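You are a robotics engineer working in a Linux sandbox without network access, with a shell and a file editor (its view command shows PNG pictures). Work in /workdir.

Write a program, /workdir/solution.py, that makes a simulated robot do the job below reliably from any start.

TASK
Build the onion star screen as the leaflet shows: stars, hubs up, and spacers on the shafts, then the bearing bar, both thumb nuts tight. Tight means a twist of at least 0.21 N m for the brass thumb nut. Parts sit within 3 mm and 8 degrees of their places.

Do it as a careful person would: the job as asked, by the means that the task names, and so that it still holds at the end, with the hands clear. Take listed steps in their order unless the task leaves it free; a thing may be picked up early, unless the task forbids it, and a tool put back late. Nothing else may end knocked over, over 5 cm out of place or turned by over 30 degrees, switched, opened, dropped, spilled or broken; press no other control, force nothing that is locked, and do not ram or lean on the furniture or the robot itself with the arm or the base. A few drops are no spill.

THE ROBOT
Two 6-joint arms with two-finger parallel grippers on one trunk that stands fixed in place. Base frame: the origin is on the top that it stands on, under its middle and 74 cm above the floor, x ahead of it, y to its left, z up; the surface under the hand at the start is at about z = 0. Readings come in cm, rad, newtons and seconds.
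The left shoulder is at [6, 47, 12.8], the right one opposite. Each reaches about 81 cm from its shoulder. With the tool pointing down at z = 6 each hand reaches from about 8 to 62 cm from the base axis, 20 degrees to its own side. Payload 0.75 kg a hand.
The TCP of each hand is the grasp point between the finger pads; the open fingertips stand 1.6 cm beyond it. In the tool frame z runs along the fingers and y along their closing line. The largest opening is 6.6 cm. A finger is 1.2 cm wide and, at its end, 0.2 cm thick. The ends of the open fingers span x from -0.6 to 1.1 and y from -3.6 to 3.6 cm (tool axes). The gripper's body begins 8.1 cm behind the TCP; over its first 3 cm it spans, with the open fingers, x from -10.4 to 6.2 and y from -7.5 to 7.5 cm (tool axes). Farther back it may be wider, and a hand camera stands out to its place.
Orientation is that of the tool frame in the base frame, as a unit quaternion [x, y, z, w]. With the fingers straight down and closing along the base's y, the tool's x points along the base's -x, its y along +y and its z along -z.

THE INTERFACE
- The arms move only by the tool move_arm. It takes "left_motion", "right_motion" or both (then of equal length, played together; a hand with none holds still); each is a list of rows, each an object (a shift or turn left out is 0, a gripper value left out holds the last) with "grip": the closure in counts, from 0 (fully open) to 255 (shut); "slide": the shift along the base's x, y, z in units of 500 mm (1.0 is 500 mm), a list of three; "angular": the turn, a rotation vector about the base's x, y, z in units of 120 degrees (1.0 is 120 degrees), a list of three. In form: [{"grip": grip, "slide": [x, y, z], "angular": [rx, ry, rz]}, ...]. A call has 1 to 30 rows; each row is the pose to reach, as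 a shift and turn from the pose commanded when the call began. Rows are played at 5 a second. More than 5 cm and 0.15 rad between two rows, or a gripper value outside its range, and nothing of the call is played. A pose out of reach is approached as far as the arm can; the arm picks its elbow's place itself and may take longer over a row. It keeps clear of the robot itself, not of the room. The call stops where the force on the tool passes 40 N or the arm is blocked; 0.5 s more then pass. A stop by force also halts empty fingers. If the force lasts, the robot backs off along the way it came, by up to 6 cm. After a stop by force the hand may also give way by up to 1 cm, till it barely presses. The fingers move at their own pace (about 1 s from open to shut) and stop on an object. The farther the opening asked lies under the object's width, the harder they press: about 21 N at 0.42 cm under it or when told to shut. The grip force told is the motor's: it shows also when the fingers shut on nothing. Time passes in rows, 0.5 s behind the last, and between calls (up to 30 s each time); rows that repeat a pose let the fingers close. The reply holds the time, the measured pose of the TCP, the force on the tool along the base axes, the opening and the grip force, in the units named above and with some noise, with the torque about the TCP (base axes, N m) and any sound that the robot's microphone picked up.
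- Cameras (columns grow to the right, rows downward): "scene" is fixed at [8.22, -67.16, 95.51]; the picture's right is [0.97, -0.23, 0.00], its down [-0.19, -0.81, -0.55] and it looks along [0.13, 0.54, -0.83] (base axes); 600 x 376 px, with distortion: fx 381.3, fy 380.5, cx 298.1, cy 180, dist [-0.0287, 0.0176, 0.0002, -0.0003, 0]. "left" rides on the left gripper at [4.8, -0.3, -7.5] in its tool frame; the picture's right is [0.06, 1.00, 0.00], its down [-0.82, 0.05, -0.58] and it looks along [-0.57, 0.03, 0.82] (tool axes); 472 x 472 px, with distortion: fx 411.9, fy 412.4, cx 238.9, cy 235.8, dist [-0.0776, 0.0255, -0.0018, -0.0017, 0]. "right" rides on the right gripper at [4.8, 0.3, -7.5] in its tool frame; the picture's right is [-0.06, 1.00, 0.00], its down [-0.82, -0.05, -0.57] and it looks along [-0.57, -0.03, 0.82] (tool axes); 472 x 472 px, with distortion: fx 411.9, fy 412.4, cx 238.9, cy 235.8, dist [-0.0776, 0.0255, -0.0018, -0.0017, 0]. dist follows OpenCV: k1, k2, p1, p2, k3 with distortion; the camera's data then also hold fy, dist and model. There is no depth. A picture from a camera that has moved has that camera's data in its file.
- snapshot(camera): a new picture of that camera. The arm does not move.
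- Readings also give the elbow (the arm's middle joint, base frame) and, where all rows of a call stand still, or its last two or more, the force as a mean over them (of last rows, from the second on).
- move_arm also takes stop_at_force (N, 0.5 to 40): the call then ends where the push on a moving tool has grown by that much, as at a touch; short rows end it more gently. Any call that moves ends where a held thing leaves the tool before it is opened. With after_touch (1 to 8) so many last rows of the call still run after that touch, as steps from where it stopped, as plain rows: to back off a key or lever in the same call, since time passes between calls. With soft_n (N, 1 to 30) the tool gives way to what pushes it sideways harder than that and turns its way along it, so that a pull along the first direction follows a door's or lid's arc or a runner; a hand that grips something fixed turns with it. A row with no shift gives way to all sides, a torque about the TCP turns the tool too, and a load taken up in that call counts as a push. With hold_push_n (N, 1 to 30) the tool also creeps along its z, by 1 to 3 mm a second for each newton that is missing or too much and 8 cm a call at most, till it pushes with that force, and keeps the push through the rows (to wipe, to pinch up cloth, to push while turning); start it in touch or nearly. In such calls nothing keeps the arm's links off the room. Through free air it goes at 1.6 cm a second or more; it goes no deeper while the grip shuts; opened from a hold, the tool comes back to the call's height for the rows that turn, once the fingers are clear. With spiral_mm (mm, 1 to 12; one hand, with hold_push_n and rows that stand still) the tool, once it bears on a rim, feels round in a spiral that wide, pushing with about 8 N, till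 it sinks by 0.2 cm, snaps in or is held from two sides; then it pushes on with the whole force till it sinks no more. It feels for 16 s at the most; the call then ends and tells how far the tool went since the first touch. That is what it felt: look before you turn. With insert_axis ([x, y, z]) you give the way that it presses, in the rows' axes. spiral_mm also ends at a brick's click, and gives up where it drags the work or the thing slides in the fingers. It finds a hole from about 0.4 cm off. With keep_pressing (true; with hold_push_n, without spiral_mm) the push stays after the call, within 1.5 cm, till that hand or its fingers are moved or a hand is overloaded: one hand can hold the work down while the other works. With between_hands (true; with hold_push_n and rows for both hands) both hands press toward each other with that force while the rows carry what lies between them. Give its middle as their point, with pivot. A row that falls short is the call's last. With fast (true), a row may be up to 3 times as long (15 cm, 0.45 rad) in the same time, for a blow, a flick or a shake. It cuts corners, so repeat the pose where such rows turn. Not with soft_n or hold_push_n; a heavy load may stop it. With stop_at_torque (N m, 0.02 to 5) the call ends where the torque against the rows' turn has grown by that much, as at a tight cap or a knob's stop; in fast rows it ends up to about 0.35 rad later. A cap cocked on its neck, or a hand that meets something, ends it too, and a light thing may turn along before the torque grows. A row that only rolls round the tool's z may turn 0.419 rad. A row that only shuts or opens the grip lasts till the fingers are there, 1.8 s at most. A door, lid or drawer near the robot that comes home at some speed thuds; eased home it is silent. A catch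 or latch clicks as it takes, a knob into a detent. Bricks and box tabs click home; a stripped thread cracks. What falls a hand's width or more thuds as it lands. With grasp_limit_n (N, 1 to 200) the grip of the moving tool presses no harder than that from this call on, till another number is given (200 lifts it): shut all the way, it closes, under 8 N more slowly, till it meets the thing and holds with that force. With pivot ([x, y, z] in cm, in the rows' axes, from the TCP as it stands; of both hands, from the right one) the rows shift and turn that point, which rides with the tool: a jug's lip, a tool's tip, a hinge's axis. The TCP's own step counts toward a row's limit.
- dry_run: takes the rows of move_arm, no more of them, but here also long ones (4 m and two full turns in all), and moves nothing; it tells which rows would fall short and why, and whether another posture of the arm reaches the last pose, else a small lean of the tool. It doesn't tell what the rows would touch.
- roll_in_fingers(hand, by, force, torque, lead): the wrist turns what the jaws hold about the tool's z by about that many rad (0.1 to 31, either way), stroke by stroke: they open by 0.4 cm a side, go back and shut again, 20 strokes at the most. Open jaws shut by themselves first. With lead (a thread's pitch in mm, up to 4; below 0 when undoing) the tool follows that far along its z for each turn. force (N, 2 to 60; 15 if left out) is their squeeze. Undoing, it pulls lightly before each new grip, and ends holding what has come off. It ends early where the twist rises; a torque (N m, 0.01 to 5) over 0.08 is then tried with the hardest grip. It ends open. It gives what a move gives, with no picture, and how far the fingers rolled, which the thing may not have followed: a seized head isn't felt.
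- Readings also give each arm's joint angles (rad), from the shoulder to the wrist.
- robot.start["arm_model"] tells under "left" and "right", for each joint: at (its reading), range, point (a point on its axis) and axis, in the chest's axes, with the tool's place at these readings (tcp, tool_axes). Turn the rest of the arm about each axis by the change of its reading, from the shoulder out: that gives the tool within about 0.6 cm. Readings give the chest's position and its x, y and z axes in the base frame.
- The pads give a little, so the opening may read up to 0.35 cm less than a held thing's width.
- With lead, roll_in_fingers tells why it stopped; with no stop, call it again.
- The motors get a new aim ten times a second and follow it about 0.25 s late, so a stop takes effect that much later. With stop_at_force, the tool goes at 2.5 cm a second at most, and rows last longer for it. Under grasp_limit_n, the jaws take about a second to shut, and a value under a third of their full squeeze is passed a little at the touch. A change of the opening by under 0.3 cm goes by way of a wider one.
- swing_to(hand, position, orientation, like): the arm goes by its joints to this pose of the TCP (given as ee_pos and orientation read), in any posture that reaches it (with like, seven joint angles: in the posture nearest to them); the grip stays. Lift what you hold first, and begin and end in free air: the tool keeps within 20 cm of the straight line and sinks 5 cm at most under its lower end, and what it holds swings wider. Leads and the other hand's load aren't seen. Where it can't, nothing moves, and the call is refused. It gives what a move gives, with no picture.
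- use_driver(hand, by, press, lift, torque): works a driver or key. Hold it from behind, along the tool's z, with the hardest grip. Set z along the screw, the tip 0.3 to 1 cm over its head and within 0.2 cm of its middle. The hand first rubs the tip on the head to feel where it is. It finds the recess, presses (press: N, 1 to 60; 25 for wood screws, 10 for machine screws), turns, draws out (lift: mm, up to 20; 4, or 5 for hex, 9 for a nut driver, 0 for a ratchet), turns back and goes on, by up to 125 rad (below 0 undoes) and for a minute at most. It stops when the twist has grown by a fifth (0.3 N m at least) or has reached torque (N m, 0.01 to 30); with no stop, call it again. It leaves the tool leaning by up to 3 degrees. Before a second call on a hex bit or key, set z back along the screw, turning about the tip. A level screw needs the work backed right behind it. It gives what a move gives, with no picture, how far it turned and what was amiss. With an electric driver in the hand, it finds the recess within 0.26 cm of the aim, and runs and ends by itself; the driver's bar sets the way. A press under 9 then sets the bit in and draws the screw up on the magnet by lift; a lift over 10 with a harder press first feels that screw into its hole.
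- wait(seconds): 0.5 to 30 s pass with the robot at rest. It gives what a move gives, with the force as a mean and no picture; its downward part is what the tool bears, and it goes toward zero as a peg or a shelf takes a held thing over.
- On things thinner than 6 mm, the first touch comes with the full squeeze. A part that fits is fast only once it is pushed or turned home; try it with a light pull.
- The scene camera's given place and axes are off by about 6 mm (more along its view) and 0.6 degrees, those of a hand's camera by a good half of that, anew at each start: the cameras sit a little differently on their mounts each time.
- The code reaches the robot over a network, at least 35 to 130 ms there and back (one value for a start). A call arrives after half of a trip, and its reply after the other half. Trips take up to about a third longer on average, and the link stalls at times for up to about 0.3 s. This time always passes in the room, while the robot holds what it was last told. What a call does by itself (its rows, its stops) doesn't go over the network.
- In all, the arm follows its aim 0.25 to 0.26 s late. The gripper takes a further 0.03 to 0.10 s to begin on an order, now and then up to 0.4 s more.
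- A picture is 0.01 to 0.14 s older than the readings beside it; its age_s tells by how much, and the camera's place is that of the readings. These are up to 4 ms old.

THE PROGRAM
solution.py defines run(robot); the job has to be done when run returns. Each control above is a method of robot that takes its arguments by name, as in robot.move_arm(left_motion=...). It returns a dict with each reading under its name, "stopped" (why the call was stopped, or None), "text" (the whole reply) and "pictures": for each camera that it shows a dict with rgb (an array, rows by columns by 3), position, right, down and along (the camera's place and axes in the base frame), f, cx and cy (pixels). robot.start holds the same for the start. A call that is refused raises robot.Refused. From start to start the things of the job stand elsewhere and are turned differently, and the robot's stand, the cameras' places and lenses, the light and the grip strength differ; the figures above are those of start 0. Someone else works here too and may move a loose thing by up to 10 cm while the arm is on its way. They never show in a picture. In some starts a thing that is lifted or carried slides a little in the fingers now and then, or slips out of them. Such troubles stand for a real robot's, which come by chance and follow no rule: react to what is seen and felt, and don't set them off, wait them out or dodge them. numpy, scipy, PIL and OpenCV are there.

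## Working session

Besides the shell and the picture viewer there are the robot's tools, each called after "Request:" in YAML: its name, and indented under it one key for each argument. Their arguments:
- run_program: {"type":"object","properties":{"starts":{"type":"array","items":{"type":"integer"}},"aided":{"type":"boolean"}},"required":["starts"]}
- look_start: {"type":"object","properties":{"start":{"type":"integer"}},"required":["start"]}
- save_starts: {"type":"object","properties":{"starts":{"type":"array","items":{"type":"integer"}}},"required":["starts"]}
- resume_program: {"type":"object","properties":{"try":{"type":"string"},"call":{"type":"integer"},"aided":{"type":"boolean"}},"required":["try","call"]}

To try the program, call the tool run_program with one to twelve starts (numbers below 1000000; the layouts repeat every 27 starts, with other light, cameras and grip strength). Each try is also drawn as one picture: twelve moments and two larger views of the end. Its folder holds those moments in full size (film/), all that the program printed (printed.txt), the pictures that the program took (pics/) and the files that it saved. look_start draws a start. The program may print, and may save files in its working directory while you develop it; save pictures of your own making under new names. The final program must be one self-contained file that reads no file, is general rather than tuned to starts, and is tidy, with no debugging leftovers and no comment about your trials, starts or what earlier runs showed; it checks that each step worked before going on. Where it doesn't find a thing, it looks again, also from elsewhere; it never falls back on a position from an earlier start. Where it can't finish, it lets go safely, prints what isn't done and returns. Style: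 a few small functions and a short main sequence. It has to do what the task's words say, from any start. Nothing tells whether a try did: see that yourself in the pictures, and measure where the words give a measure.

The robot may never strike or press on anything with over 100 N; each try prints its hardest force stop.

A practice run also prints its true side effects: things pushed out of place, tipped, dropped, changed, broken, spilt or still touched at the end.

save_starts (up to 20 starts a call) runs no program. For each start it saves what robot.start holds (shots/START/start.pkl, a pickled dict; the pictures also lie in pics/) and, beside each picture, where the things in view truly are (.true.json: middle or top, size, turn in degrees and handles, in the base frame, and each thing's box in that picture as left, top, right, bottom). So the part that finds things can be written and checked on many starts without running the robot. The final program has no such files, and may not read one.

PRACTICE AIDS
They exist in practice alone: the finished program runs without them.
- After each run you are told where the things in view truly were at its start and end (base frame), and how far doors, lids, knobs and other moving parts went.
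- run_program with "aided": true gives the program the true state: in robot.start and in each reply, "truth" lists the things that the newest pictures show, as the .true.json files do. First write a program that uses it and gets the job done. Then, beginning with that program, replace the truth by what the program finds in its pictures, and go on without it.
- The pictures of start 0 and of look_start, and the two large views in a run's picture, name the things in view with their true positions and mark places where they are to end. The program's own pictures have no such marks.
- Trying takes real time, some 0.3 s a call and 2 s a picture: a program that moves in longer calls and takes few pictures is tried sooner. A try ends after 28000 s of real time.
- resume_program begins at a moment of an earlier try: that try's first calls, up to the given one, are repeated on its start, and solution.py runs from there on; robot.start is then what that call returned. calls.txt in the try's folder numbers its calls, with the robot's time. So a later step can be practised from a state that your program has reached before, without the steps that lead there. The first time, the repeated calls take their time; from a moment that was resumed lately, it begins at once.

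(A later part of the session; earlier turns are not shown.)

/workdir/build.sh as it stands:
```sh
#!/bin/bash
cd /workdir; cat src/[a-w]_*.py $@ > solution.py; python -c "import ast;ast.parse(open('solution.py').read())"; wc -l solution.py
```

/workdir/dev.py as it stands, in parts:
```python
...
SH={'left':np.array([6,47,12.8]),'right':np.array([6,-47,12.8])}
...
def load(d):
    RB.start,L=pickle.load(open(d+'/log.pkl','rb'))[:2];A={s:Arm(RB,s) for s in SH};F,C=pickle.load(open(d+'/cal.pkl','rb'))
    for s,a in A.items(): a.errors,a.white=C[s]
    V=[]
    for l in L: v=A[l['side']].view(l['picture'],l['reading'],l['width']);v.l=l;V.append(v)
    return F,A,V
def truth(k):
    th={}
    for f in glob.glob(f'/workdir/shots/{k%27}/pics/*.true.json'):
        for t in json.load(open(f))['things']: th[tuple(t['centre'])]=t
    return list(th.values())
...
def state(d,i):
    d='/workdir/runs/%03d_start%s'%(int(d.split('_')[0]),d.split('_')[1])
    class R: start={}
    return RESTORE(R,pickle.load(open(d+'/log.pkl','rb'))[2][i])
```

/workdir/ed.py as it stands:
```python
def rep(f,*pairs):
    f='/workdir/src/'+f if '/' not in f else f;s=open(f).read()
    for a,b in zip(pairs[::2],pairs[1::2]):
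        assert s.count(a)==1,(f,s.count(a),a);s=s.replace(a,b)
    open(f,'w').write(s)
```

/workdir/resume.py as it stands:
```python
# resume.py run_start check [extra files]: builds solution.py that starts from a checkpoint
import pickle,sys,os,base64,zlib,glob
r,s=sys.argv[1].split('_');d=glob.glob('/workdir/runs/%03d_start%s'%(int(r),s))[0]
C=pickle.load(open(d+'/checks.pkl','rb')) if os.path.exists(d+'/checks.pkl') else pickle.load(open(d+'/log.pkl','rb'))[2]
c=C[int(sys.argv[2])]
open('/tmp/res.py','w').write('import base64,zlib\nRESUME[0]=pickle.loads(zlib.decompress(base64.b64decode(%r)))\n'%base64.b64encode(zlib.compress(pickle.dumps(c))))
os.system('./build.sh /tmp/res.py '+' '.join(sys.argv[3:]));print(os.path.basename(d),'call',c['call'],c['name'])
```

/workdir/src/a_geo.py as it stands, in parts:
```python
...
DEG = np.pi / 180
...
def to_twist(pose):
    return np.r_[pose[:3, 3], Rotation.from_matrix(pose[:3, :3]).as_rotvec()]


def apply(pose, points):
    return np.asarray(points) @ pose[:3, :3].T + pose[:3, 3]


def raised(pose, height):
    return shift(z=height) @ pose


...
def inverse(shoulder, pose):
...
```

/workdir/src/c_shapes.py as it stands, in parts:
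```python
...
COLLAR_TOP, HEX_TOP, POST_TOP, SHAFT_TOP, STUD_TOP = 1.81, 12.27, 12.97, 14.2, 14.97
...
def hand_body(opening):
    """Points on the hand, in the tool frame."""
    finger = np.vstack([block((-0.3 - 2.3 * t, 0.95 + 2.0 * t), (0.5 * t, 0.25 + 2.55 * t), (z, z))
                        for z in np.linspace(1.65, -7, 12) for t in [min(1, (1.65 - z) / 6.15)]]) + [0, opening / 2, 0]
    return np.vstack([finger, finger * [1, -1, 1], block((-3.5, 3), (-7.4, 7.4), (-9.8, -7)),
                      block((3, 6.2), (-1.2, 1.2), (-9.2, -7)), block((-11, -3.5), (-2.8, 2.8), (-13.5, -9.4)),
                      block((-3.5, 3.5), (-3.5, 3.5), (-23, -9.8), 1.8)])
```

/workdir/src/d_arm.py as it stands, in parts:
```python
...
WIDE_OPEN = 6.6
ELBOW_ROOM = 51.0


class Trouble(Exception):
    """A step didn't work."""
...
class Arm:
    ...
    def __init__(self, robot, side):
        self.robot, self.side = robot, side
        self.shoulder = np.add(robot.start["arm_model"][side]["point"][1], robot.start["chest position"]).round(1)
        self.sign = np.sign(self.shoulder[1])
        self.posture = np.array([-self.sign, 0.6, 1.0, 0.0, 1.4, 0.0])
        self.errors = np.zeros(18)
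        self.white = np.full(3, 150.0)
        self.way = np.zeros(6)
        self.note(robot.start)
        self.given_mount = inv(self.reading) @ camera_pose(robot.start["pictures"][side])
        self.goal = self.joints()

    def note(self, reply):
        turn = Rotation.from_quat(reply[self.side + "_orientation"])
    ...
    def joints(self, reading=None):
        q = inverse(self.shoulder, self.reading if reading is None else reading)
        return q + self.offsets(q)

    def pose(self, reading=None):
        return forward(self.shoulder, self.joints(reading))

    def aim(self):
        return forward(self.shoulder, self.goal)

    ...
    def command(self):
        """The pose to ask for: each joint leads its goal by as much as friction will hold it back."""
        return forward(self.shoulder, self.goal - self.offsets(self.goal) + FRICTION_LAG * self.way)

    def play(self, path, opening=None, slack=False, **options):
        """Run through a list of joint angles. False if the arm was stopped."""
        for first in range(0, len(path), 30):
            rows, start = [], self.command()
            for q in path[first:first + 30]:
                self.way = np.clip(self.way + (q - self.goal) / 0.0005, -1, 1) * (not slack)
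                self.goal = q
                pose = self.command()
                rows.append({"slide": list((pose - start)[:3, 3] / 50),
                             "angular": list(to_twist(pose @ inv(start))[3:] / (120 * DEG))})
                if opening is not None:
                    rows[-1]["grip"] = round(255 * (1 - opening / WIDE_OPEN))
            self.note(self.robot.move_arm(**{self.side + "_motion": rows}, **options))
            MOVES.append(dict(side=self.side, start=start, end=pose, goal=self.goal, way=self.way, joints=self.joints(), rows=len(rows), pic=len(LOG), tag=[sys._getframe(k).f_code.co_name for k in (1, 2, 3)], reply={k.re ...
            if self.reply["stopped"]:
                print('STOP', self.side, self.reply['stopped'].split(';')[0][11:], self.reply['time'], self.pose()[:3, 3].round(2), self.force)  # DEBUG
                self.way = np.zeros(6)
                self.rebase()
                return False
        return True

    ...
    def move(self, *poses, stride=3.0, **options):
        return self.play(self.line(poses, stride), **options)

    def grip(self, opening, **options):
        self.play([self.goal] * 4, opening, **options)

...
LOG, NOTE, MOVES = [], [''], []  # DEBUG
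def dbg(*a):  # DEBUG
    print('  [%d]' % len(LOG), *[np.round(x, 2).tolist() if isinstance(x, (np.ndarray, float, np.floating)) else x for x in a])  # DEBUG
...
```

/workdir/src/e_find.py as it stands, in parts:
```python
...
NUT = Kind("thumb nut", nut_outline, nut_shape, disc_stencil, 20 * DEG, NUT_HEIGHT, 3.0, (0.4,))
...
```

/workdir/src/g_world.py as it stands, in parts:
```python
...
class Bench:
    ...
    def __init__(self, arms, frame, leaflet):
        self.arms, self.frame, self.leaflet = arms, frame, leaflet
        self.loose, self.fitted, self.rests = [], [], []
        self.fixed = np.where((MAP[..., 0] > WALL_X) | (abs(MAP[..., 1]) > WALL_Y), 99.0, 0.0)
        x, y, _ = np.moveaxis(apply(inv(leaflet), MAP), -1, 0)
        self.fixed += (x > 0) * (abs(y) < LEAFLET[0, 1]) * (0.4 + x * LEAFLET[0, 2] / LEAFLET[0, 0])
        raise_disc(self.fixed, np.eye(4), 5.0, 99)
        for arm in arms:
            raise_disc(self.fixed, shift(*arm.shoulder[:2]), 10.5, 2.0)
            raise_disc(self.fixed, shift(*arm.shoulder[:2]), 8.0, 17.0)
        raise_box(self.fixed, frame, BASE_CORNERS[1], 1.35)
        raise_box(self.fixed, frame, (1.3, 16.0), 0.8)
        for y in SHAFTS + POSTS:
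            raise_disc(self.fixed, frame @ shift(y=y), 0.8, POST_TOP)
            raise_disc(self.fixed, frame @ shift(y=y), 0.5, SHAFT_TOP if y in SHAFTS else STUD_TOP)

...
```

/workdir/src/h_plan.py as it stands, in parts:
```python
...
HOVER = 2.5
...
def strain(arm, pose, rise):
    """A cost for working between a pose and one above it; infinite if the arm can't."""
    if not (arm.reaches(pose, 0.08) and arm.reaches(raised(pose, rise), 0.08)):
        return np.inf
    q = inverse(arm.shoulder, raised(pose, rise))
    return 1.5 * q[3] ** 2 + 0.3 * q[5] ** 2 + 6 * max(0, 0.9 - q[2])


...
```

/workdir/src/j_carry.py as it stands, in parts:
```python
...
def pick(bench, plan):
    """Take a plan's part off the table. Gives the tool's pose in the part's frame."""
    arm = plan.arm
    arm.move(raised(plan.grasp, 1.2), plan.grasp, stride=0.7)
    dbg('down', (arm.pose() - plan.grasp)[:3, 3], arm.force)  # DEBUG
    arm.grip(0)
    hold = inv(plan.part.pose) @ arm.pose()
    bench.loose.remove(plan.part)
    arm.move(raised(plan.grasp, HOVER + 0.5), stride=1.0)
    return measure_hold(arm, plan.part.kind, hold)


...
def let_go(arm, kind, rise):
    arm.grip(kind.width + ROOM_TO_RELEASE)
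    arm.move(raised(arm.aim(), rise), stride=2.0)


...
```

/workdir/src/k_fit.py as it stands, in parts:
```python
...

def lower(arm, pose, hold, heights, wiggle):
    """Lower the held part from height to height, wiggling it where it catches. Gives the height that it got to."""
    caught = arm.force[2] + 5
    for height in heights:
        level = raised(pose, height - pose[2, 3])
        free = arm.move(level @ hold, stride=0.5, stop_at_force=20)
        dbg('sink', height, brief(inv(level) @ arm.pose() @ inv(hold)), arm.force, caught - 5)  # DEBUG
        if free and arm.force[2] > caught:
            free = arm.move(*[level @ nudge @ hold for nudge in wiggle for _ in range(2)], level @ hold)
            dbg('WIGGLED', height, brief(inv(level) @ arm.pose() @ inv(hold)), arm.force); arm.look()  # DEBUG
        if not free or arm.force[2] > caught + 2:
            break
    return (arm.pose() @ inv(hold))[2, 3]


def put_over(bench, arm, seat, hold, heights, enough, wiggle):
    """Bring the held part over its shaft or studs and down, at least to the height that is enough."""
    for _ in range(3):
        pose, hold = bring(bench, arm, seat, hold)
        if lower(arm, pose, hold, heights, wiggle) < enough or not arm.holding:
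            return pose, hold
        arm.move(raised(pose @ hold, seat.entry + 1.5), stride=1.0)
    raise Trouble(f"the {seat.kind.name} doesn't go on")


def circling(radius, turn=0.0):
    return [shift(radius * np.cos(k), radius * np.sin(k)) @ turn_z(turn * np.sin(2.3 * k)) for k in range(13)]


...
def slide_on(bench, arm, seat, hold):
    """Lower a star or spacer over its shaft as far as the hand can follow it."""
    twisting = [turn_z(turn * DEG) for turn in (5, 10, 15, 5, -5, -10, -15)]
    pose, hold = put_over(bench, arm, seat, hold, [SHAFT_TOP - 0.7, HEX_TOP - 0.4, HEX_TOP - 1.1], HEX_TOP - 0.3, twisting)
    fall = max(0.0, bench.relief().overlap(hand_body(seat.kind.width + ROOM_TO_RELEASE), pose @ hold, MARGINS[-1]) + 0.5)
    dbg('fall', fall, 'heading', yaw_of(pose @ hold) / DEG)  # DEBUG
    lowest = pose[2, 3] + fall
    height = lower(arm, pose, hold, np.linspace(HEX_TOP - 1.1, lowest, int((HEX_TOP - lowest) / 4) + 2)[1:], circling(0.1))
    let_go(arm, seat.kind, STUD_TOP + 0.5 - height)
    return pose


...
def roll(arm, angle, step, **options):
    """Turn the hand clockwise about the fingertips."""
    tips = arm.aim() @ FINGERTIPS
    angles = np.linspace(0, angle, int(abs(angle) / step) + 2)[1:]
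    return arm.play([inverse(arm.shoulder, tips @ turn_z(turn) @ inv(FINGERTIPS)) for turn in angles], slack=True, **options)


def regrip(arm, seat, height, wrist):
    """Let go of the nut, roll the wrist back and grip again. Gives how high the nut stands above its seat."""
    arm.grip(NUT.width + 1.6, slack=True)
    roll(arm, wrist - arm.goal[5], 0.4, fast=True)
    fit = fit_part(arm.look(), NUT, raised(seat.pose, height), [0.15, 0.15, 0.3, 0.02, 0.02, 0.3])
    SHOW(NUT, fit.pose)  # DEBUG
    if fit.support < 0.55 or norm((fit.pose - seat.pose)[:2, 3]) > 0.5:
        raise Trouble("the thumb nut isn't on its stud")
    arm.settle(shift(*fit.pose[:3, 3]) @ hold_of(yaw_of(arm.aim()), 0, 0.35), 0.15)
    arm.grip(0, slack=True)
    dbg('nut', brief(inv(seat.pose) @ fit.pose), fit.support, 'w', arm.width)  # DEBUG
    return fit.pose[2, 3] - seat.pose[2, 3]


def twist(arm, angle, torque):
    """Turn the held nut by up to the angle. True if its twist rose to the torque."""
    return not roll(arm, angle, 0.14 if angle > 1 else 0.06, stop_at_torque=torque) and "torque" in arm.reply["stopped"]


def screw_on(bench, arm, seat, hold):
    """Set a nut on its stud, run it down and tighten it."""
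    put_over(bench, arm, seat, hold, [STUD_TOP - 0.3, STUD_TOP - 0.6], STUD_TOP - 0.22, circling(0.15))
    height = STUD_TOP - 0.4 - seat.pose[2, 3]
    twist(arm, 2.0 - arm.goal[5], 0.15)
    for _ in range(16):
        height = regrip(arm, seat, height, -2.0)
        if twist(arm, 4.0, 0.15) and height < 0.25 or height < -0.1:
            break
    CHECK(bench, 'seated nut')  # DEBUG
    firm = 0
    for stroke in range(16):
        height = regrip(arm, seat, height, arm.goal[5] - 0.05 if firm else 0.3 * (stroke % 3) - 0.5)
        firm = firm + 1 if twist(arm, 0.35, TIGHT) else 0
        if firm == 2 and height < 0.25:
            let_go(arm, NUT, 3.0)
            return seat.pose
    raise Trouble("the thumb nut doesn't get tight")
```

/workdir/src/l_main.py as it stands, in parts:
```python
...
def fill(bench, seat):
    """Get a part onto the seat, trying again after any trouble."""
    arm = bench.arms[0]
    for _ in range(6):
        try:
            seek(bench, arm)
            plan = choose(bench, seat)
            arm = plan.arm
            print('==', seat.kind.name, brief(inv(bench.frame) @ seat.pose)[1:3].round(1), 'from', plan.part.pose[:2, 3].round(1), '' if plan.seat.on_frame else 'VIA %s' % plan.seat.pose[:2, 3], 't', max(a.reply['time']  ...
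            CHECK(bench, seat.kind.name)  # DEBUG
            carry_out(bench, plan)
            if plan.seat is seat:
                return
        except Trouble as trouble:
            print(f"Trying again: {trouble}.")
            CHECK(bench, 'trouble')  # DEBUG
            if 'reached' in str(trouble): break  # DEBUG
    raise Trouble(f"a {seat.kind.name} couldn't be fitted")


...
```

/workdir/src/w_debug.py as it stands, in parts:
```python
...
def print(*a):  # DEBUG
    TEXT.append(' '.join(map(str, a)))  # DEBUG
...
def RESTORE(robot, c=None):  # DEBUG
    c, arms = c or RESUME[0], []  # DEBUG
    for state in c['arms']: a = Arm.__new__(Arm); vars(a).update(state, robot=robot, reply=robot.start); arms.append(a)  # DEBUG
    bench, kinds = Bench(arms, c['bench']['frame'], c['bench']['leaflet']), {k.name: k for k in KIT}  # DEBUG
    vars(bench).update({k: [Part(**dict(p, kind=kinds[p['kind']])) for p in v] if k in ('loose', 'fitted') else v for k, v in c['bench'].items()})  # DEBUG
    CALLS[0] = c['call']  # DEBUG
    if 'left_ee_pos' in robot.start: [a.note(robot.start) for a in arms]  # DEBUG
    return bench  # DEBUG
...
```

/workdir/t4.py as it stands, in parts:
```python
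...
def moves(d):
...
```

View /workdir/view/a.png

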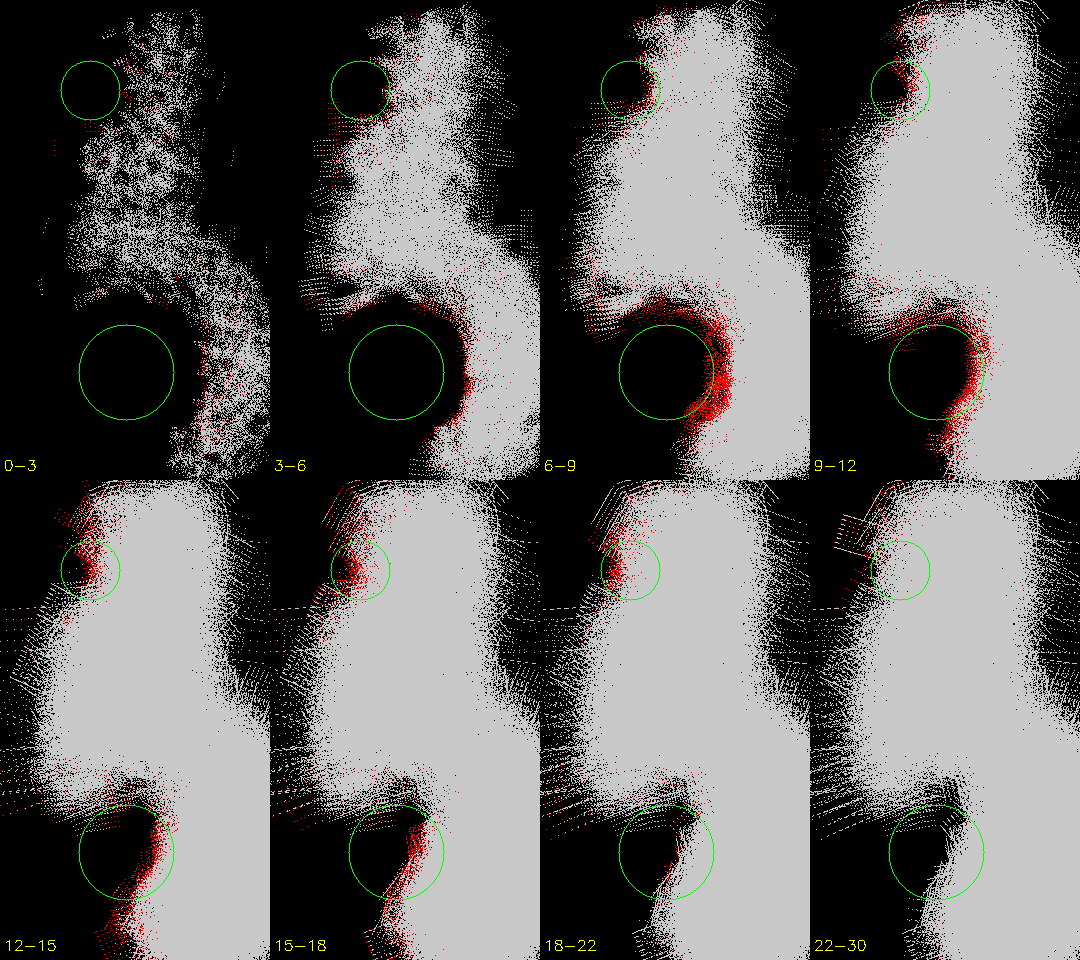

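```bash
cd /workdir && export OMP_NUM_THREADS=1 && cat > t7.py <<'EOF'
from dev import *
import re
free,hit=pickle.load(open('/tmp/fh.pkl','rb'))
hit=[p for p,k in hit if k>=0]
B=hand_body(4.2)
def pts(L): 
    P=np.array([apply(p,B) for p in L]);ok=(norm(P[...,:2],axis=-1).min(1)>5.4);return P[ok]-[6,47,0]
F,H=pts(free[::2]),pts(hit);print(len(F),len(H))
def flag(P,a,b,h,r=8.4,h2=17):
    return (((P[...,0]<a)&(abs(P[...,1])<b)&(P[...,2]<h))|((norm(P[...,:2],axis=-1)<r)&(P[...,2]<h2))).any(1)
for a,b,h in itertools.product((10.6,11.4,12.4,13.4),(10.6,11.4,12.4),(8.5,9.5,11)):
    print(a,b,h,'missed',(~flag(H,a,b,h)).sum(),'false',flag(F,a,b,h).sum(),end=' | ')
m=~flag(H,11.4,11.4,9.5)
for P in H[m]: print(P[P[:,2].argmin()]+[6,47,0],norm(P[:,:2]+[6,47],axis=1).min().round(1))
D=pickle.load(open('runs/022_start2/dry.pkl','rb'))
print([round(inverse(SH[s],p)[5],1) for s,p,t in D if 'joint 6' in t and s=='right'][:40],[round(inverse(SH[s],raised(p,16))[4],2) for s,p,t in D if 'joint 5' in t])
for k in range(27):
    for t in truth(k):
        c=t['centre']
        if abs(c[1])>30 and c[0]<22: print(k,t['name'],c,end=';')
EOF
python t7.py
```

```text
2803 209
10.6 10.6 8.5 missed 5 false 283 | 10.6 10.6 9.5 missed 1 false 337 | 10.6 10.6 11 missed 1 false 423 | 10.6 11.4 8.5 missed 5 false 305 | 10.6 11.4 9.5 missed 1 false 357 | 10.6 11.4 11 missed 1 false 452 | 10.6 12.4 8.5 missed 5 false 336 | 10.6 12.4 9.5 missed 1 false 396 | 10.6 12.4 11 missed 1 false 488 | 11.4 10.6 8.5 missed 0 false 338 | 11.4 10.6 9.5 missed 0 false 406 | 11.4 10.6 11 missed 0 false 489 | 11.4 11.4 8.5 missed 0 false 363 | 11.4 11.4 9.5 missed 0 false 435 | 11.4 11.4 11 missed 0 false 528 | 11.4 12.4 8.5 missed 0 false 397 | 11.4 12.4 9.5 missed 0 false 473 | 11.4 12.4 11 missed 0 false 575 |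 12.4 10.6 8.5 missed 0 false 419 | 12.4 10.6 9.5 missed 0 false 499 | 12.4 10.6 11 missed 0 false 595 | 12.4 11.4 8.5 missed 0 false 452 | 12.4 11.4 9.5 missed 0 false 535 | 12.4 11.4 11 missed 0 false 630 | 12.4 12.4 8.5 missed 0 false 489 | 12.4 12.4 9.5 missed 0 false 571 | 12.4 12.4 11 missed 0 false 675 | 13.4 10.6 8.5 missed 0 false 508 | 13.4 10.6 9.5 missed 0 false 605 | 13.4 10.6 11 missed 0 false 710 | 13.4 11.4 8.5 missed 0 false 541 | 13.4 11.4 9.5 missed 0 false 640 | 13.4 11.4 11 missed 0 false 746 | 13.4 12.4 8.5 missed 0 false 579 | 13.4 12.4 9.5 missed 0 false 682 | 13.4 12.4 11 missed 0 false 798 | [np.float64(-2.2), np.float64(-2.9), np.float64(-2.8), np.float64(-2.3), np.float64(-2.9), np.float64(-2.7), np.float64(-2.7), np.float64(-2.0), np.float64(-1.1), np.float64(-2.7), np.float64(-2.8), np.float64(-2.5), np.float64(-2.6), np.float64(-2.3), np.float64(-1.4), np.float64(-1.9), np.float64(-2.6), np.float64(-2.6), np.float64(-2.5), np.float64(-2.3), np.float64(-2.4), np.float64(-2.4), np.float64(-2.1), np.float64(-2.8), np.float64(-1.5), np.float64(-2.5), np.float64(-1.8), np.float64(-2.0), np.float64(-2.8), np.float64(-2.8), np.float64(-2.2), np.float64(-1.8), np.float64(-2.0), np.float64(-2.3), np.float64(-2.6), np.float64(-2.0), np.float64(-1.9), np.float64(-2.9), np.float64(2.5), np.float64(-2.6)] [np.float64(1.85), np.float64(1.91), np.float64(2.3), np.float64(2.11), np.float64(1.7), np.float64(2.35), np.float64(2.12), np.float64(2.44), np.float64(1.96), np.float64(1.73), np.float64(2.23)]
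1 cleaning star [20.0, 41.5, 1.1];2 cleaning star [11.6, -34.3, 1.1];3 cleaning star [15.1, 31.1, 1.1];3 cleaning star [20.6, -34.1, 1.1];4 cleaning star [21.5, -34.1, 1.1];5 cleaning star [10.1, -30.2, 1.1];6 cleaning star [17.5, 35.5, 1.1];7 cleaning star [20.2, 43.6, 1.1];7 cleaning star [16.6, -35.1, 1.1];8 cleaning star [17.7, 34.3, 1.1];9 cleaning star [10.1, -34.1, 1.1];10 cleaning star [17.6, 30.8, 1.1];12 cleaning star [20.1, 41.7, 1.1];12 cleaning star [8.0, -30.4, 1.1];13 cleaning star [21.4, 44.0, 1.1];14 cleaning star [7.9, 32.3, 1.1];14 cleaning star [17.4, -37.1, 1.1];15 cleaning star [20.1, -44.2, 1.1];16 cleaning star [20.8, -40.5, 1.1];16 cleaning star [21.6, 42.9, 1.1];17 cleaning star [19.9, -35.3, 1.1];18 cleaning star [20.9, -48.5, 1.1];21 cleaning star [21.6, 38.6, 1.1];23 cleaning star [7.0, 32.3, 1.1];23 cleaning star [20.7, 41.9, 1.1];25 cleaning star [19.5, -36.2, 1.1];26 cleaning star [14.1, 33.2, 1.1];26 cleaning star [20.6, -31.2, 1.1];
```

```bash
cd /workdir && export OMP_NUM_THREADS=1 && cat > t7.py <<'EOF'
from dev import *
import re
free,hit=pickle.load(open('/tmp/fh.pkl','rb'))
hit=[p for p,k in hit if k>=0]
B=hand_body(4.2)
def pts(L): 
    P=np.array([apply(p,B) for p in L]);ok=(norm(P[...,:2],axis=-1).min(1)>5.4);P=P[ok]-[6,47,0];return np.stack([norm(P[...,:2],axis=-1),P[...,2]],-1)
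F,H=pts(free[::2]),pts(hit);print(len(F),len(H))
def flag(P,a,h,r,h2=17):
    return (((P[...,0]<a)&(P[...,1]<h))|((P[...,0]<r)&(P[...,1]<h2))).any(1)
for a,h in itertools.product((10.4,10.8,11.2,11.6),(8,8.5,9,9.5)):
    print(a,h,[(r,int((~flag(H,a,h,r)).sum()),int(flag(F,a,h,r).sum())) for r in (0,5.4,6.4,7.4,8.4)])
EOF
python t7.py; cat t2.py
```

```text
2803 209
10.4 8 [(0, 111, 0), (5.4, 104, 19), (6.4, 84, 50), (7.4, 60, 99), (8.4, 29, 184)]
10.4 8.5 [(0, 90, 8), (5.4, 85, 27), (6.4, 74, 58), (7.4, 54, 105), (8.4, 27, 189)]
10.4 9 [(0, 72, 18), (5.4, 68, 37), (6.4, 63, 67), (7.4, 46, 112), (8.4, 23, 195)]
10.4 9.5 [(0, 46, 59), (5.4, 45, 64), (6.4, 43, 86), (7.4, 33, 124), (8.4, 18, 204)]
10.8 8 [(0, 77, 6), (5.4, 72, 25), (6.4, 64, 56), (7.4, 48, 103), (8.4, 25, 186)]
10.8 8.5 [(0, 57, 16), (5.4, 53, 35), (6.4, 49, 66), (7.4, 39, 112), (8.4, 21, 195)]
10.8 9 [(0, 39, 34), (5.4, 35, 53), (6.4, 35, 80), (7.4, 31, 124), (8.4, 18, 203)]
10.8 9.5 [(0, 24, 89), (5.4, 24, 94), (6.4, 24, 116), (7.4, 22, 148), (8.4, 15, 217)]
11.2 8 [(0, 43, 20), (5.4, 39, 39), (6.4, 37, 68), (7.4, 31, 114), (8.4, 17, 190)]
11.2 8.5 [(0, 31, 43), (5.4, 27, 62), (6.4, 26, 89), (7.4, 23, 133), (8.4, 16, 207)]
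11.2 9 [(0, 19, 69), (5.4, 15, 87), (6.4, 15, 113), (7.4, 14, 150), (8.4, 11, 219)]
11.2 9.5 [(0, 8, 124), (5.4, 8, 129), (6.4, 8, 145), (7.4, 8, 173), (8.4, 7, 233)]
11.6 8 [(0, 8, 49), (5.4, 4, 67), (6.4, 4, 94), (7.4, 4, 134), (8.4, 4, 203)]
11.6 8.5 [(0, 7, 78), (5.4, 3, 96), (6.4, 3, 122), (7.4, 3, 160), (8.4, 3, 224)]
11.6 9 [(0, 7, 100), (5.4, 3, 117), (6.4, 3, 142), (7.4, 3, 176), (8.4, 3, 233)]
11.6 9.5 [(0, 2, 175), (5.4, 2, 178), (6.4, 2, 193), (7.4, 2, 216), (8.4, 2, 258)]
from dev import *
for k in map(int,sys.argv[1:]):
    F,A,V=load(f'runs/008_start{k}');t=time.time()
    b=Bench(list(A.values()),F,find_leaflet([V[i] for i in(11,12,27,28)]));print(k,brief(b.leaflet),time.time()-t)
    for v in V:
        if v.camera[2,2]<-.75: b.search(v,KIT)
    print([sum(p.kind is k for p in b.loose) for k in KIT],time.time()-t)
    for s in seats_of(F):
        while 1:
            t=time.time()
            try: p=choose(b,s)
            except Trouble: print('NONE');break
            c,pose=placing(p.arm,b.relief(p.part),p.seat,p.hold);b.loose.remove(p.part)
            if s.kind in (BAR,NUT) or p.cost>4: print(s.kind.name,p.part.pose[:2,3].round(),p.arm.side,'c %.1f h %.0f t %.0f H %.0f fall %.1f %.1fs'%(p.cost,yaw_of(p.part.pose@p.hold)/DEG,180-lean_of(p.hold)/DEG,yaw_of(pose@p.hold)/DEG,b.relief().overlap(hand_body(3.8),pose@p.hold,.4)+.5,time.time()-t),'' if p.seat is s else pose[:2,3])
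            (b.fitted if p.seat is s else b.loose).append(Part(s.kind,pose))
            if p.seat is s: break
```

```bash
cd /workdir && export OMP_NUM_THREADS=1 && python - <<'EOF'
from t4 import *
for d in ('21_2','21_4','21_24','21_26'):
    M=moves(d);n=0
    for m in M:
        r=m['reply']
        for k in r:
            if 'reach' in k and n<4: n+=1;print(d,r['time'],m['tag'],k,r[k],(m['C']-m['R'])[:3,3])
    print(d,'settles',np.bincount([int(l.split()[2]) for l in open('runs/0%s_start%s/log.txt'%tuple(d.split('_'))) if ' settle ' in l]))
    print(set(r['stopped'] for r in [m['reply'] for m in M] if r['stopped']).__repr__()[:500])
EOF
```

```text
21_2 597.2 ['move', 'pick', 'carry_out'] right hand out of reach, approached as far as the arm can row 1 (row 1: the arm would meet the robot's body; short by 0.8 cm and 0.017 rad) [-0.099  0.203 -2.967]
21_2 622.9 ['move', 'settle', 'approach'] right hand out of reach, approached as far as the arm can row 4 (row 4: the arm would meet the robot's body; short by 0.3 cm and 0.0 rad) [-0.177  0.303 -3.283]
21_2 623.7 ['move', 'pick', 'carry_out'] right hand out of reach, approached as far as the arm can row 1 (row 1: the arm would meet the robot's body; short by 0.4 cm and 0.0 rad) [-0.246  0.362 -5.28 ]
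21_2 650.6 ['move', 'pick', 'carry_out'] right hand out of reach, approached as far as the arm can row 1 (row 1: the arm would meet the robot's body; short by 0.4 cm and 0.0 rad) [-0.33   0.37  -7.554]
21_2 settles [ 0 18  5  3  1  1]
set()
21_4 settles [ 0 15  6  3  1  2  1  2  6]
set()
21_24 settles [ 0 29 14  9  7  2  0  0  2]
{'stopped in row 4 (right hand): the torque grew by the amount asked; the commanded pose is now the measured one', 'stopped in row 5 (right hand): the torque grew by the amount asked; the commanded pose is now the measured one', 'stopped in row 3 (left hand): the torque grew by the amount asked; the commanded pose is now the measured one', 'stopped in row 5 (left hand): the torque grew by the amount asked; the commanded pose is now the measured one', 'stopped in row 4 (left hand): the torque gre
21_26 settles [ 0 21 15  9  5  3  5  2  5]
{'stopped in row 3 (right hand): the torque grew by the amount asked; the commanded pose is now the measured one', 'stopped in row 5 (right hand): the torque grew by the amount asked; the commanded pose is now the measured one', 'stopped in row 3 (left hand): the torque grew by the amount asked; the commanded pose is now the measured one', 'stopped in row 5 (left hand): the torque grew by the amount asked; the commanded pose is now the measured one'}
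```

```bash
cd /workdir && export OMP_NUM_THREADS=1 && python - <<'EOF'
from ed import rep
rep('d_arm.py',
"""        self.goal = self.joints()

    def note""","""        self.goal, self.asked = self.joints(), self.reading[:3, :3]
        self.shunned = []

    def note""",
'''    def play(self, path, opening=None, slack=False, **options):
        """Run through a list of joint angles. False if the arm was stopped."""
        for first in range(0, len(path), 30):
            rows, start = [], self.command()
''','''    def play(self, path, opening=None, way=None, **options):
        """Run through a list of joint angles. False if the arm was stopped or fell short."""
        for first in range(0, len(path), 30):
            rows, start = [], self.command()
            skew = self.asked @ start[:3, :3].T
''',
"""/ 0.0005, -1, 1) * (not slack)""","""/ 0.0005, -1, 1) if way is None else way""",
"""list(to_twist(pose @ inv(start))[3:] / (120 * DEG))})""","""list(skew @ to_twist(pose @ inv(start))[3:] / (120 * DEG))})""",
"""**options))
            MOVES""","""**options))
            self.asked = skew @ pose[:3, :3]
            MOVES""",
"""            if self.reply["stopped"]:
                print('STOP', self.side, self.reply['stopped'].split(';')[0][11:], self.reply['time'], self.pose()[:3, 3].round(2), self.force)  # DEBUG
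                self.way = np.zeros(6)
""","""            if self.reply["stopped"] or "out of reach" in self.reply["text"]:
                print('STOP', self.side, (self.reply['stopped'] or self.reply['text'].split('out of reach')[1][:200]).split(';')[0][11:], self.reply['time'], self.pose()[:3, 3].round(2), self.force)  # DEBUG
                self.way, self.asked = SLACK, self.reading[:3, :3]
""",
"self.way = np.zeros(6)\n        self.note","self.way = SLACK\n        self.note",
"ELBOW_ROOM = 51.0\n","ELBOW_ROOM = 51.0\nSLACK = np.zeros(6)\n")
rep('g_world.py',"""10.5, 2.0)""","11.3, 8.2)","8.0, 17.0)","6.5, 17.0)")
rep('h_plan.py',"""    q = inverse(arm.shoulder, raised(pose, rise))
    return 1.5 * q[3] ** 2 + 0.3 * q[5] ** 2 + 6 * max(0, 0.9 - q[2])""",
"""    q = inverse(arm.shoulder, raised(pose, rise))
    failures = sum(norm(to_twist(inv(pose) @ other) * [1, 1, 0.5, 10, 10, 10]) < 5 for other in arm.shunned)
    return 1.5 * q[3] ** 2 + 0.3 * q[5] ** 2 + 6 * max(0, 0.9 - q[2]) + 3 * failures""")
rep('k_fit.py',
'''def lower(arm, pose, hold, heights, wiggle):
    """Lower the held part from height to height, wiggling it where it catches. Gives the height that it got to."""
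''','''def height_of(arm, hold):
    return (arm.pose() @ inv(hold))[2, 3]


def lower(arm, pose, hold, heights, enough, wiggle):
    """Lower the held part from height to height, wiggling it where it catches before it is low enough."""
''',
"if free and arm.force[2] > caught:","if free and arm.force[2] > caught and height_of(arm, hold) > enough:",
"    return (arm.pose() @ inv(hold))[2, 3]\n\n\ndef put_over","    return height_of(arm, hold) < enough\n\n\ndef put_over",
"heights, wiggle) < enough or","heights, enough, wiggle) or",
"""    height = lower(arm, pose, hold, np.linspace(HEX_TOP - 1.1, lowest, int((HEX_TOP - lowest) / 4) + 2)[1:], circling(0.1))
    let_go(arm, seat.kind, STUD_TOP + 0.5 - height)""",
"""    lower(arm, pose, hold, np.linspace(HEX_TOP - 1.1, lowest, int((HEX_TOP - lowest) / 4) + 2)[1:], lowest + 0.5, circling(0.1))
    let_go(arm, seat.kind, STUD_TOP + 0.5 - height_of(arm, hold))""",
"for turn in angles], slack=True, **options)","for turn in angles], **{\"way\": SLACK} | options)",
"arm.grip(NUT.width + 1.6, slack=True)","arm.grip(NUT.width + 1.6, way=SLACK)",
"arm.grip(0, slack=True)","arm.grip(0, way=SLACK)",
"""    put_over(bench, arm, seat, hold, [STUD_TOP - 0.3, STUD_TOP - 0.6], STUD_TOP - 0.22, circling(0.15))
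    height = STUD_TOP - 0.4 - seat.pose[2, 3]
    twist(arm, 2.0 - arm.goal[5], 0.15)
""","""    _, hold = put_over(bench, arm, seat, hold, [STUD_TOP - 0.3, STUD_TOP - 0.6], STUD_TOP - 0.22, circling(0.15))
    arm.move(raised(arm.aim(), -0.1))
    for wrist in (-1.5, 2.5):
        roll(arm, wrist - arm.goal[5], 0.14, way=arm.way, stop_at_torque=0.15)
        dbg('start', height_of(arm, hold), arm.force)  # DEBUG
    height = height_of(arm, hold) - seat.pose[2, 3]
""")
rep('l_main.py',"""            print(f"Trying again: {trouble}.")
""","""            print(f"Trying again: {trouble}.")
            arm.shunned.append(arm.pose())
""")
rep('j_carry.py',"""    arm.move(raised(plan.grasp, 1.2), plan.grasp, stride=0.7)
""","""    if not arm.move(raised(plan.grasp, 1.2), plan.grasp, stride=0.7):
        arm.move(raised(plan.grasp, HOVER))
        raise Trouble(f"the fingers don't get down to the {plan.part.kind.name}")
""")
EOF
./build.sh; python resume.py 21_4 17
```

```text
1344 solution.py
1346 solution.py
021_start4 call 525 thumb nut
```

Request:
resume_program:
  try: "021_start4"
  call: 525

```text
start 4: the program ran to its end; ended at 889 s after 0 calls; force stops 0; side effects: none; picture: runs/023_start4/film.png
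truly, at the start (base frame, cm): cleaning star middle [9.2, 20.2, 1.1], turned 6.0 degrees; hex spacer middle [28.7, 19.5, 1.1], turned 143.0 degrees; cleaning star middle [27.4, -16.8, 1.1], turned -8.0 degrees; hex spacer middle [35.8, -11.8, 1.1], turned -162.0 degrees; cleaning star middle [38.2, 20.9, 1.1], turned -42.0 degrees; hex spacer middle [26.4, -3.8, 1.1], turned -61.0 degrees; cleaning star middle [42.1, -35.5, 1.1], turned 39.0 degrees; hex spacer middle [37.8, -25.1, 1.1], turned -93.0 degrees; cleaning star middle [22.1, 10.0, 1.1], turned -81.0 degrees; hex spacer middle [49.0, 2.0, 1.1], turned -108.0 degrees; cleaning star middle [21.5, -34.1, 1.1], turned -59.0 degrees; hex spacer middle [38.1, -18.9, 1.1], turned -116.0 degrees; cleaning star middle [60.6, -29.2, 1.1], turned 128.0 degrees; hex spacer middle [47.4, -14.9, 1.1], turned 80.0 degrees; cleaning star middle [38.6, 45.8, 1.1], turned -164.0 degrees; bearing bar middle [49.5, 29.5, 1.8], turned -90.0 degrees
truly, at the end (base frame, cm): cleaning star middle [32.5, 9.9, 7.3], turned 30.0 degrees; hex spacer middle [32.5, 9.9, 5.1], turned -150.0 degrees; cleaning star middle [32.5, -1.9, 11.6], turned -30.0 degrees; cleaning star middle [32.5, 4.0, 5.1], turned -30.0 degrees; cleaning star middle [32.5, -1.9, 2.9], turned 90.0 degrees; cleaning star middle [32.5, 9.9, 11.6], turned -89.0 degrees; hex spacer middle [32.5, 4.0, 7.3], turned -150.0 degrees; cleaning star middle [32.5, 4.0, 9.4], turned -89.0 degrees; cleaning star middle [32.5, -1.9, 7.3], turned -150.0 degrees; cleaning star middle [32.5, 9.9, 2.9], turned 150.0 degrees; bearing bar middle [32.5, 4.1, 13.4], turned -90.0 degrees; brass thumb nut middle [40.0, -33.7, 0.8], turned -40.0 degrees; brass thumb nut middle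 [48.7, 7.5, 0.8], turned -75.0 degrees; wooden rest middle [49.5, 29.5, 0.7], turned -90.0 degrees; star screen leaflet middle [63.9, 4.0, 13.3], turned -90.0 degrees
n.py", line 841, in strain
    failures = sum(norm(to_twist(inv(pose) @ other) * [1, 1, 0.5, 10, 10, 10]) < 5 for other in arm.shunned)
                                                                                                ^^^^^^^^^^^
AttributeError: 'Arm' object has no attribute 'shunned'
```

```bash
cd /workdir && python - <<'EOF'
from ed import rep
rep('w_debug.py',"vars(a).update(state, robot","vars(a).update(dict(shunned=[], asked=state['reading'][:3, :3]) | state, robot")
EOF
python resume.py 21_4 17
```

```text
1346 solution.py
021_start4 call 525 thumb nut
```

Request:
resume_program:
  try: "021_start4"
  call: 525

```text
start 4: the program ran to its end; ended at 1319 s after 218 calls; force stops 0; side effects: none; picture: runs/024_start4/film.png
truly, at the start (base frame, cm): cleaning star middle [9.2, 20.2, 1.1], turned 6.0 degrees; hex spacer middle [28.7, 19.5, 1.1], turned 143.0 degrees; cleaning star middle [27.4, -16.8, 1.1], turned -8.0 degrees; hex spacer middle [35.8, -11.8, 1.1], turned -162.0 degrees; cleaning star middle [38.2, 20.9, 1.1], turned -42.0 degrees; hex spacer middle [26.4, -3.8, 1.1], turned -61.0 degrees; cleaning star middle [42.1, -35.5, 1.1], turned 39.0 degrees; hex spacer middle [37.8, -25.1, 1.1], turned -93.0 degrees; cleaning star middle [22.1, 10.0, 1.1], turned -81.0 degrees; hex spacer middle [49.0, 2.0, 1.1], turned -108.0 degrees; cleaning star middle [21.5, -34.1, 1.1], turned -59.0 degrees; hex spacer middle [38.1, -18.9, 1.1], turned -116.0 degrees; cleaning star middle [60.6, -29.2, 1.1], turned 128.0 degrees; hex spacer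 middle [47.4, -14.9, 1.1], turned 80.0 degrees; cleaning star middle [38.6, 45.8, 1.1], turned -164.0 degrees; bearing bar middle [49.5, 29.5, 1.8], turned -90.0 degrees
truly, at the end (base frame, cm): cleaning star middle [32.5, 9.9, 7.3], turned 30.0 degrees; hex spacer middle [32.5, 9.9, 5.1], turned -150.0 degrees; cleaning star middle [32.5, -1.9, 11.6], turned -30.0 degrees; cleaning star middle [32.5, 4.0, 5.1], turned -30.0 degrees; hex spacer middle [32.5, 4.0, 2.9], turned -150.0 degrees; cleaning star middle [32.5, -1.9, 2.9], turned 90.0 degrees; cleaning star middle [32.5, 9.9, 11.6], turned -89.0 degrees; cleaning star middle [32.5, 4.0, 9.4], turned -89.0 degrees; cleaning star middle [32.5, -1.9, 7.3], turned -150.0 degrees; hex spacer middle [32.5, 9.9, 9.4], turned 150.0 degrees; cleaning star middle [32.5, 9.9, 2.9], turned 150.0 degrees; bearing bar middle [32.5, 4.1, 13.4], turned -90.0 degrees; brass thumb nut middle [32.5, -7.8, 14.6], turned -42.0 degrees; brass thumb nut middle [32.5, 15.8, 14.6], turned -120.0 degrees; wooden rest middle [49.5, 29.5, 0.7], turned -90.0 degrees
ALL DONE
```

```bash
cd /workdir && ./build.sh; grep -v "settle\|hold" runs/024_start4/log.txt | cut -c1-130 | head -90
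```

```text
1344 solution.py
== thumb nut [-11.8  13.8] from [ 40. -34.]  t 889.2
CHECK 0 thumb nut call 525
  [1] inspect [40.01, -34.05, -0.23, -0.0, 0.0, -0.2] moved [0.01, -0.05, -0.23] 0.89
  [1] plan right 0.5 heading 19.78 tilt 0.0
  [2] pre [-0.03, -0.02, -0.0, 0.0, 0.1, -0.1] 0.98
  [2] down [-0.04, -0.12, 0.01] [2.0, 0.6, 4.3]
  [5] sink 14.67 [-0.03, -0.0, -0.0, -0.1, 0.1, 0.5] [3.7, 5.0, 2.8] 0.2
  [5] sink 14.37 [-0.03, -0.03, 0.04, 0.1, -0.1, 0.6] [0.2, -0.1, 5.1] 0.2
STOP right row 3 (right hand): the torque grew by the amount asked 919.7 [32.83 -8.12 16.24] [ 0.2 -1.   0.1]
  [5] start 14.39 [0.2, -1.0, 0.1]
  [5] start 14.36 [1.4, 2.0, -4.0]
  [6] nut [0.04, -0.12, 0.6, 0.3, 0.2, 3.8] 0.97 w 2.85
  [7] nut [0.06, -0.11, 0.51, 0.4, 0.2, 12.0] 0.98 w 2.7
  [8] nut [0.03, -0.11, 0.46, 0.3, 0.2, -1.1] 0.97 w 2.7
  [9] nut [0.04, -0.1, 0.36, 0.3, 0.2, -6.5] 0.96 w 2.7
  [10] nut [0.04, -0.11, 0.28, 0.3, 0.3, 8.5] 0.97 w 2.7
  [11] nut [0.02, -0.1, 0.21, 0.3, 0.3, 3.2] 0.97 w 2.7
  [12] nut [0.05, -0.11, 0.14, 0.3, 0.2, -1.4] 0.96 w 2.7
  [13] nut [0.04, -0.11, 0.06, 0.3, 0.2, 13.7] 0.97 w 2.7
  [14] nut [0.05, -0.1, -0.02, 0.4, 0.2, 8.6] 0.96 w 2.7
STOP right row 29 (right hand): the torque grew by the amount asked 1065.6 [32.91 -8.46 15.88] [4.9 5.7 6.8]
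CHECK 1 seated nut call 611
  [15] nut [-0.01, -0.1, -0.1, -0.1, 0.2, 5.1] 0.96 w 2.82
STOP right row 6 (right hand): the torque grew by the amount asked 1073.9 [32.87 -7.98 15.45] [3.1 5.5 4.4]
  [16] nut [-0.02, -0.07, -0.1, -0.1, 0.0, 0.6] 0.95 w 2.7
STOP right row 4 (right hand): the torque grew by the amount asked 1086.7 [32.82 -8.03 15.56] [3.8 4.9 3.9]
== thumb nut [11.8 13.8] from [49.   7.1] VIA [12. 18.] t 1089.4
CHECK 2 thumb nut call 629
  [17] inspect [49.09, 7.08, -0.11, -0.0, -0.0, 5.2] moved [0.06, -0.01, -0.04] 0.85
  [17] plan left 0.01 heading -34.82 tilt 15.0
  [18] pre [-0.01, -0.01, 0.01, 0.0, 0.0, 0.0] 0.97
  [18] down [-0.15, -0.13, 0.53] [1.6, -2.1, 3.3]
STOP left row 5 (left hand): the force on the tool changed by as much as was asked 1126.7 [11.74 18.23  2.46] [ 0.5 -0.9 -1.7]
== thumb nut [11.8 13.8] from [12. 18.]  t 1129.4
CHECK 3 thumb nut call 649
  [20] inspect [11.78, 18.02, -0.13, -0.0, -0.0, -0.4] moved [-0.22, 0.02, -0.13] 0.91
  [20] plan left 0.51 heading -70.43 tilt 0.0
  [21] pre [0.01, 0.02, 0.01, 0.0, 0.0, 0.1] 0.98
  [21] down [0.08, 0.06, -0.03] [0.6, -0.4, 3.4]
  [24] sink 14.67 [0.02, -0.04, -0.03, -0.2, 0.3, 0.5] [1.1, -1.6, 3.7] 2.5
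  [24] sink 14.37 [0.03, -0.0, 0.08, -0.1, 0.2, 0.5] [1.3, -1.8, 9.3] 2.5
STOP left row 4 (left hand): the torque grew by the amount asked 1156.9 [33.02 15.4  16.35] [-2.8  2.8 -2.3]
  [24] start 14.43 [-2.8, 2.8, -2.3]
  [24] start 14.41 [2.4, -2.7, -2.7]
  [25] nut [-0.0, 0.03, 0.65, -0.3, -0.0, 0.0] 0.94 w 2.85
  [26] nut [0.0, 0.04, 0.58, -0.2, -0.1, 8.8] 0.91 w 2.79
  [27] nut [-0.02, 0.02, 0.47, -0.3, -0.2, -6.3] 0.95 w 2.7
  [28] nut [-0.01, 0.02, 0.41, -0.3, -0.3, 8.8] 0.93 w 2.7
  [29] nut [-0.01, 0.02, 0.33, -0.3, -0.1, 3.4] 0.92 w 2.7
  [30] nut [-0.02, 0.03, 0.25, -0.3, -0.0, -1.7] 0.94 w 2.7
  [31] nut [0.01, 0.04, 0.16, -0.2, -0.2, -6.6] 0.93 w 2.7
  [32] nut [-0.01, 0.02, 0.11, -0.3, -0.2, 8.3] 0.91 w 2.7
  [33] nut [-0.01, 0.02, 0.02, -0.4, -0.1, 4.0] 0.93 w 2.7
STOP left row 26 (left hand): the torque grew by the amount asked 1296.0 [32.58 15.25 15.8 ] [-0.5  1.6 -0.4]
CHECK 4 seated nut call 727
  [34] nut [0.03, 0.0, -0.04, -0.2, 0.1, 6.5] 0.96 w 2.88
STOP left row 3 (left hand): the torque grew by the amount asked 1305.2 [33.12 15.33 15.55] [-1.5  2.7  0. ]
  [35] nut [0.02, 0.02, -0.04, -0.2, 0.2, 1.6] 0.95 w 2.88
STOP left row 3 (left hand): the torque grew by the amount asked 1311.8 [33.17 15.31 15.49] [-2.1  2.3 -0.6]
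ALL DONE
```

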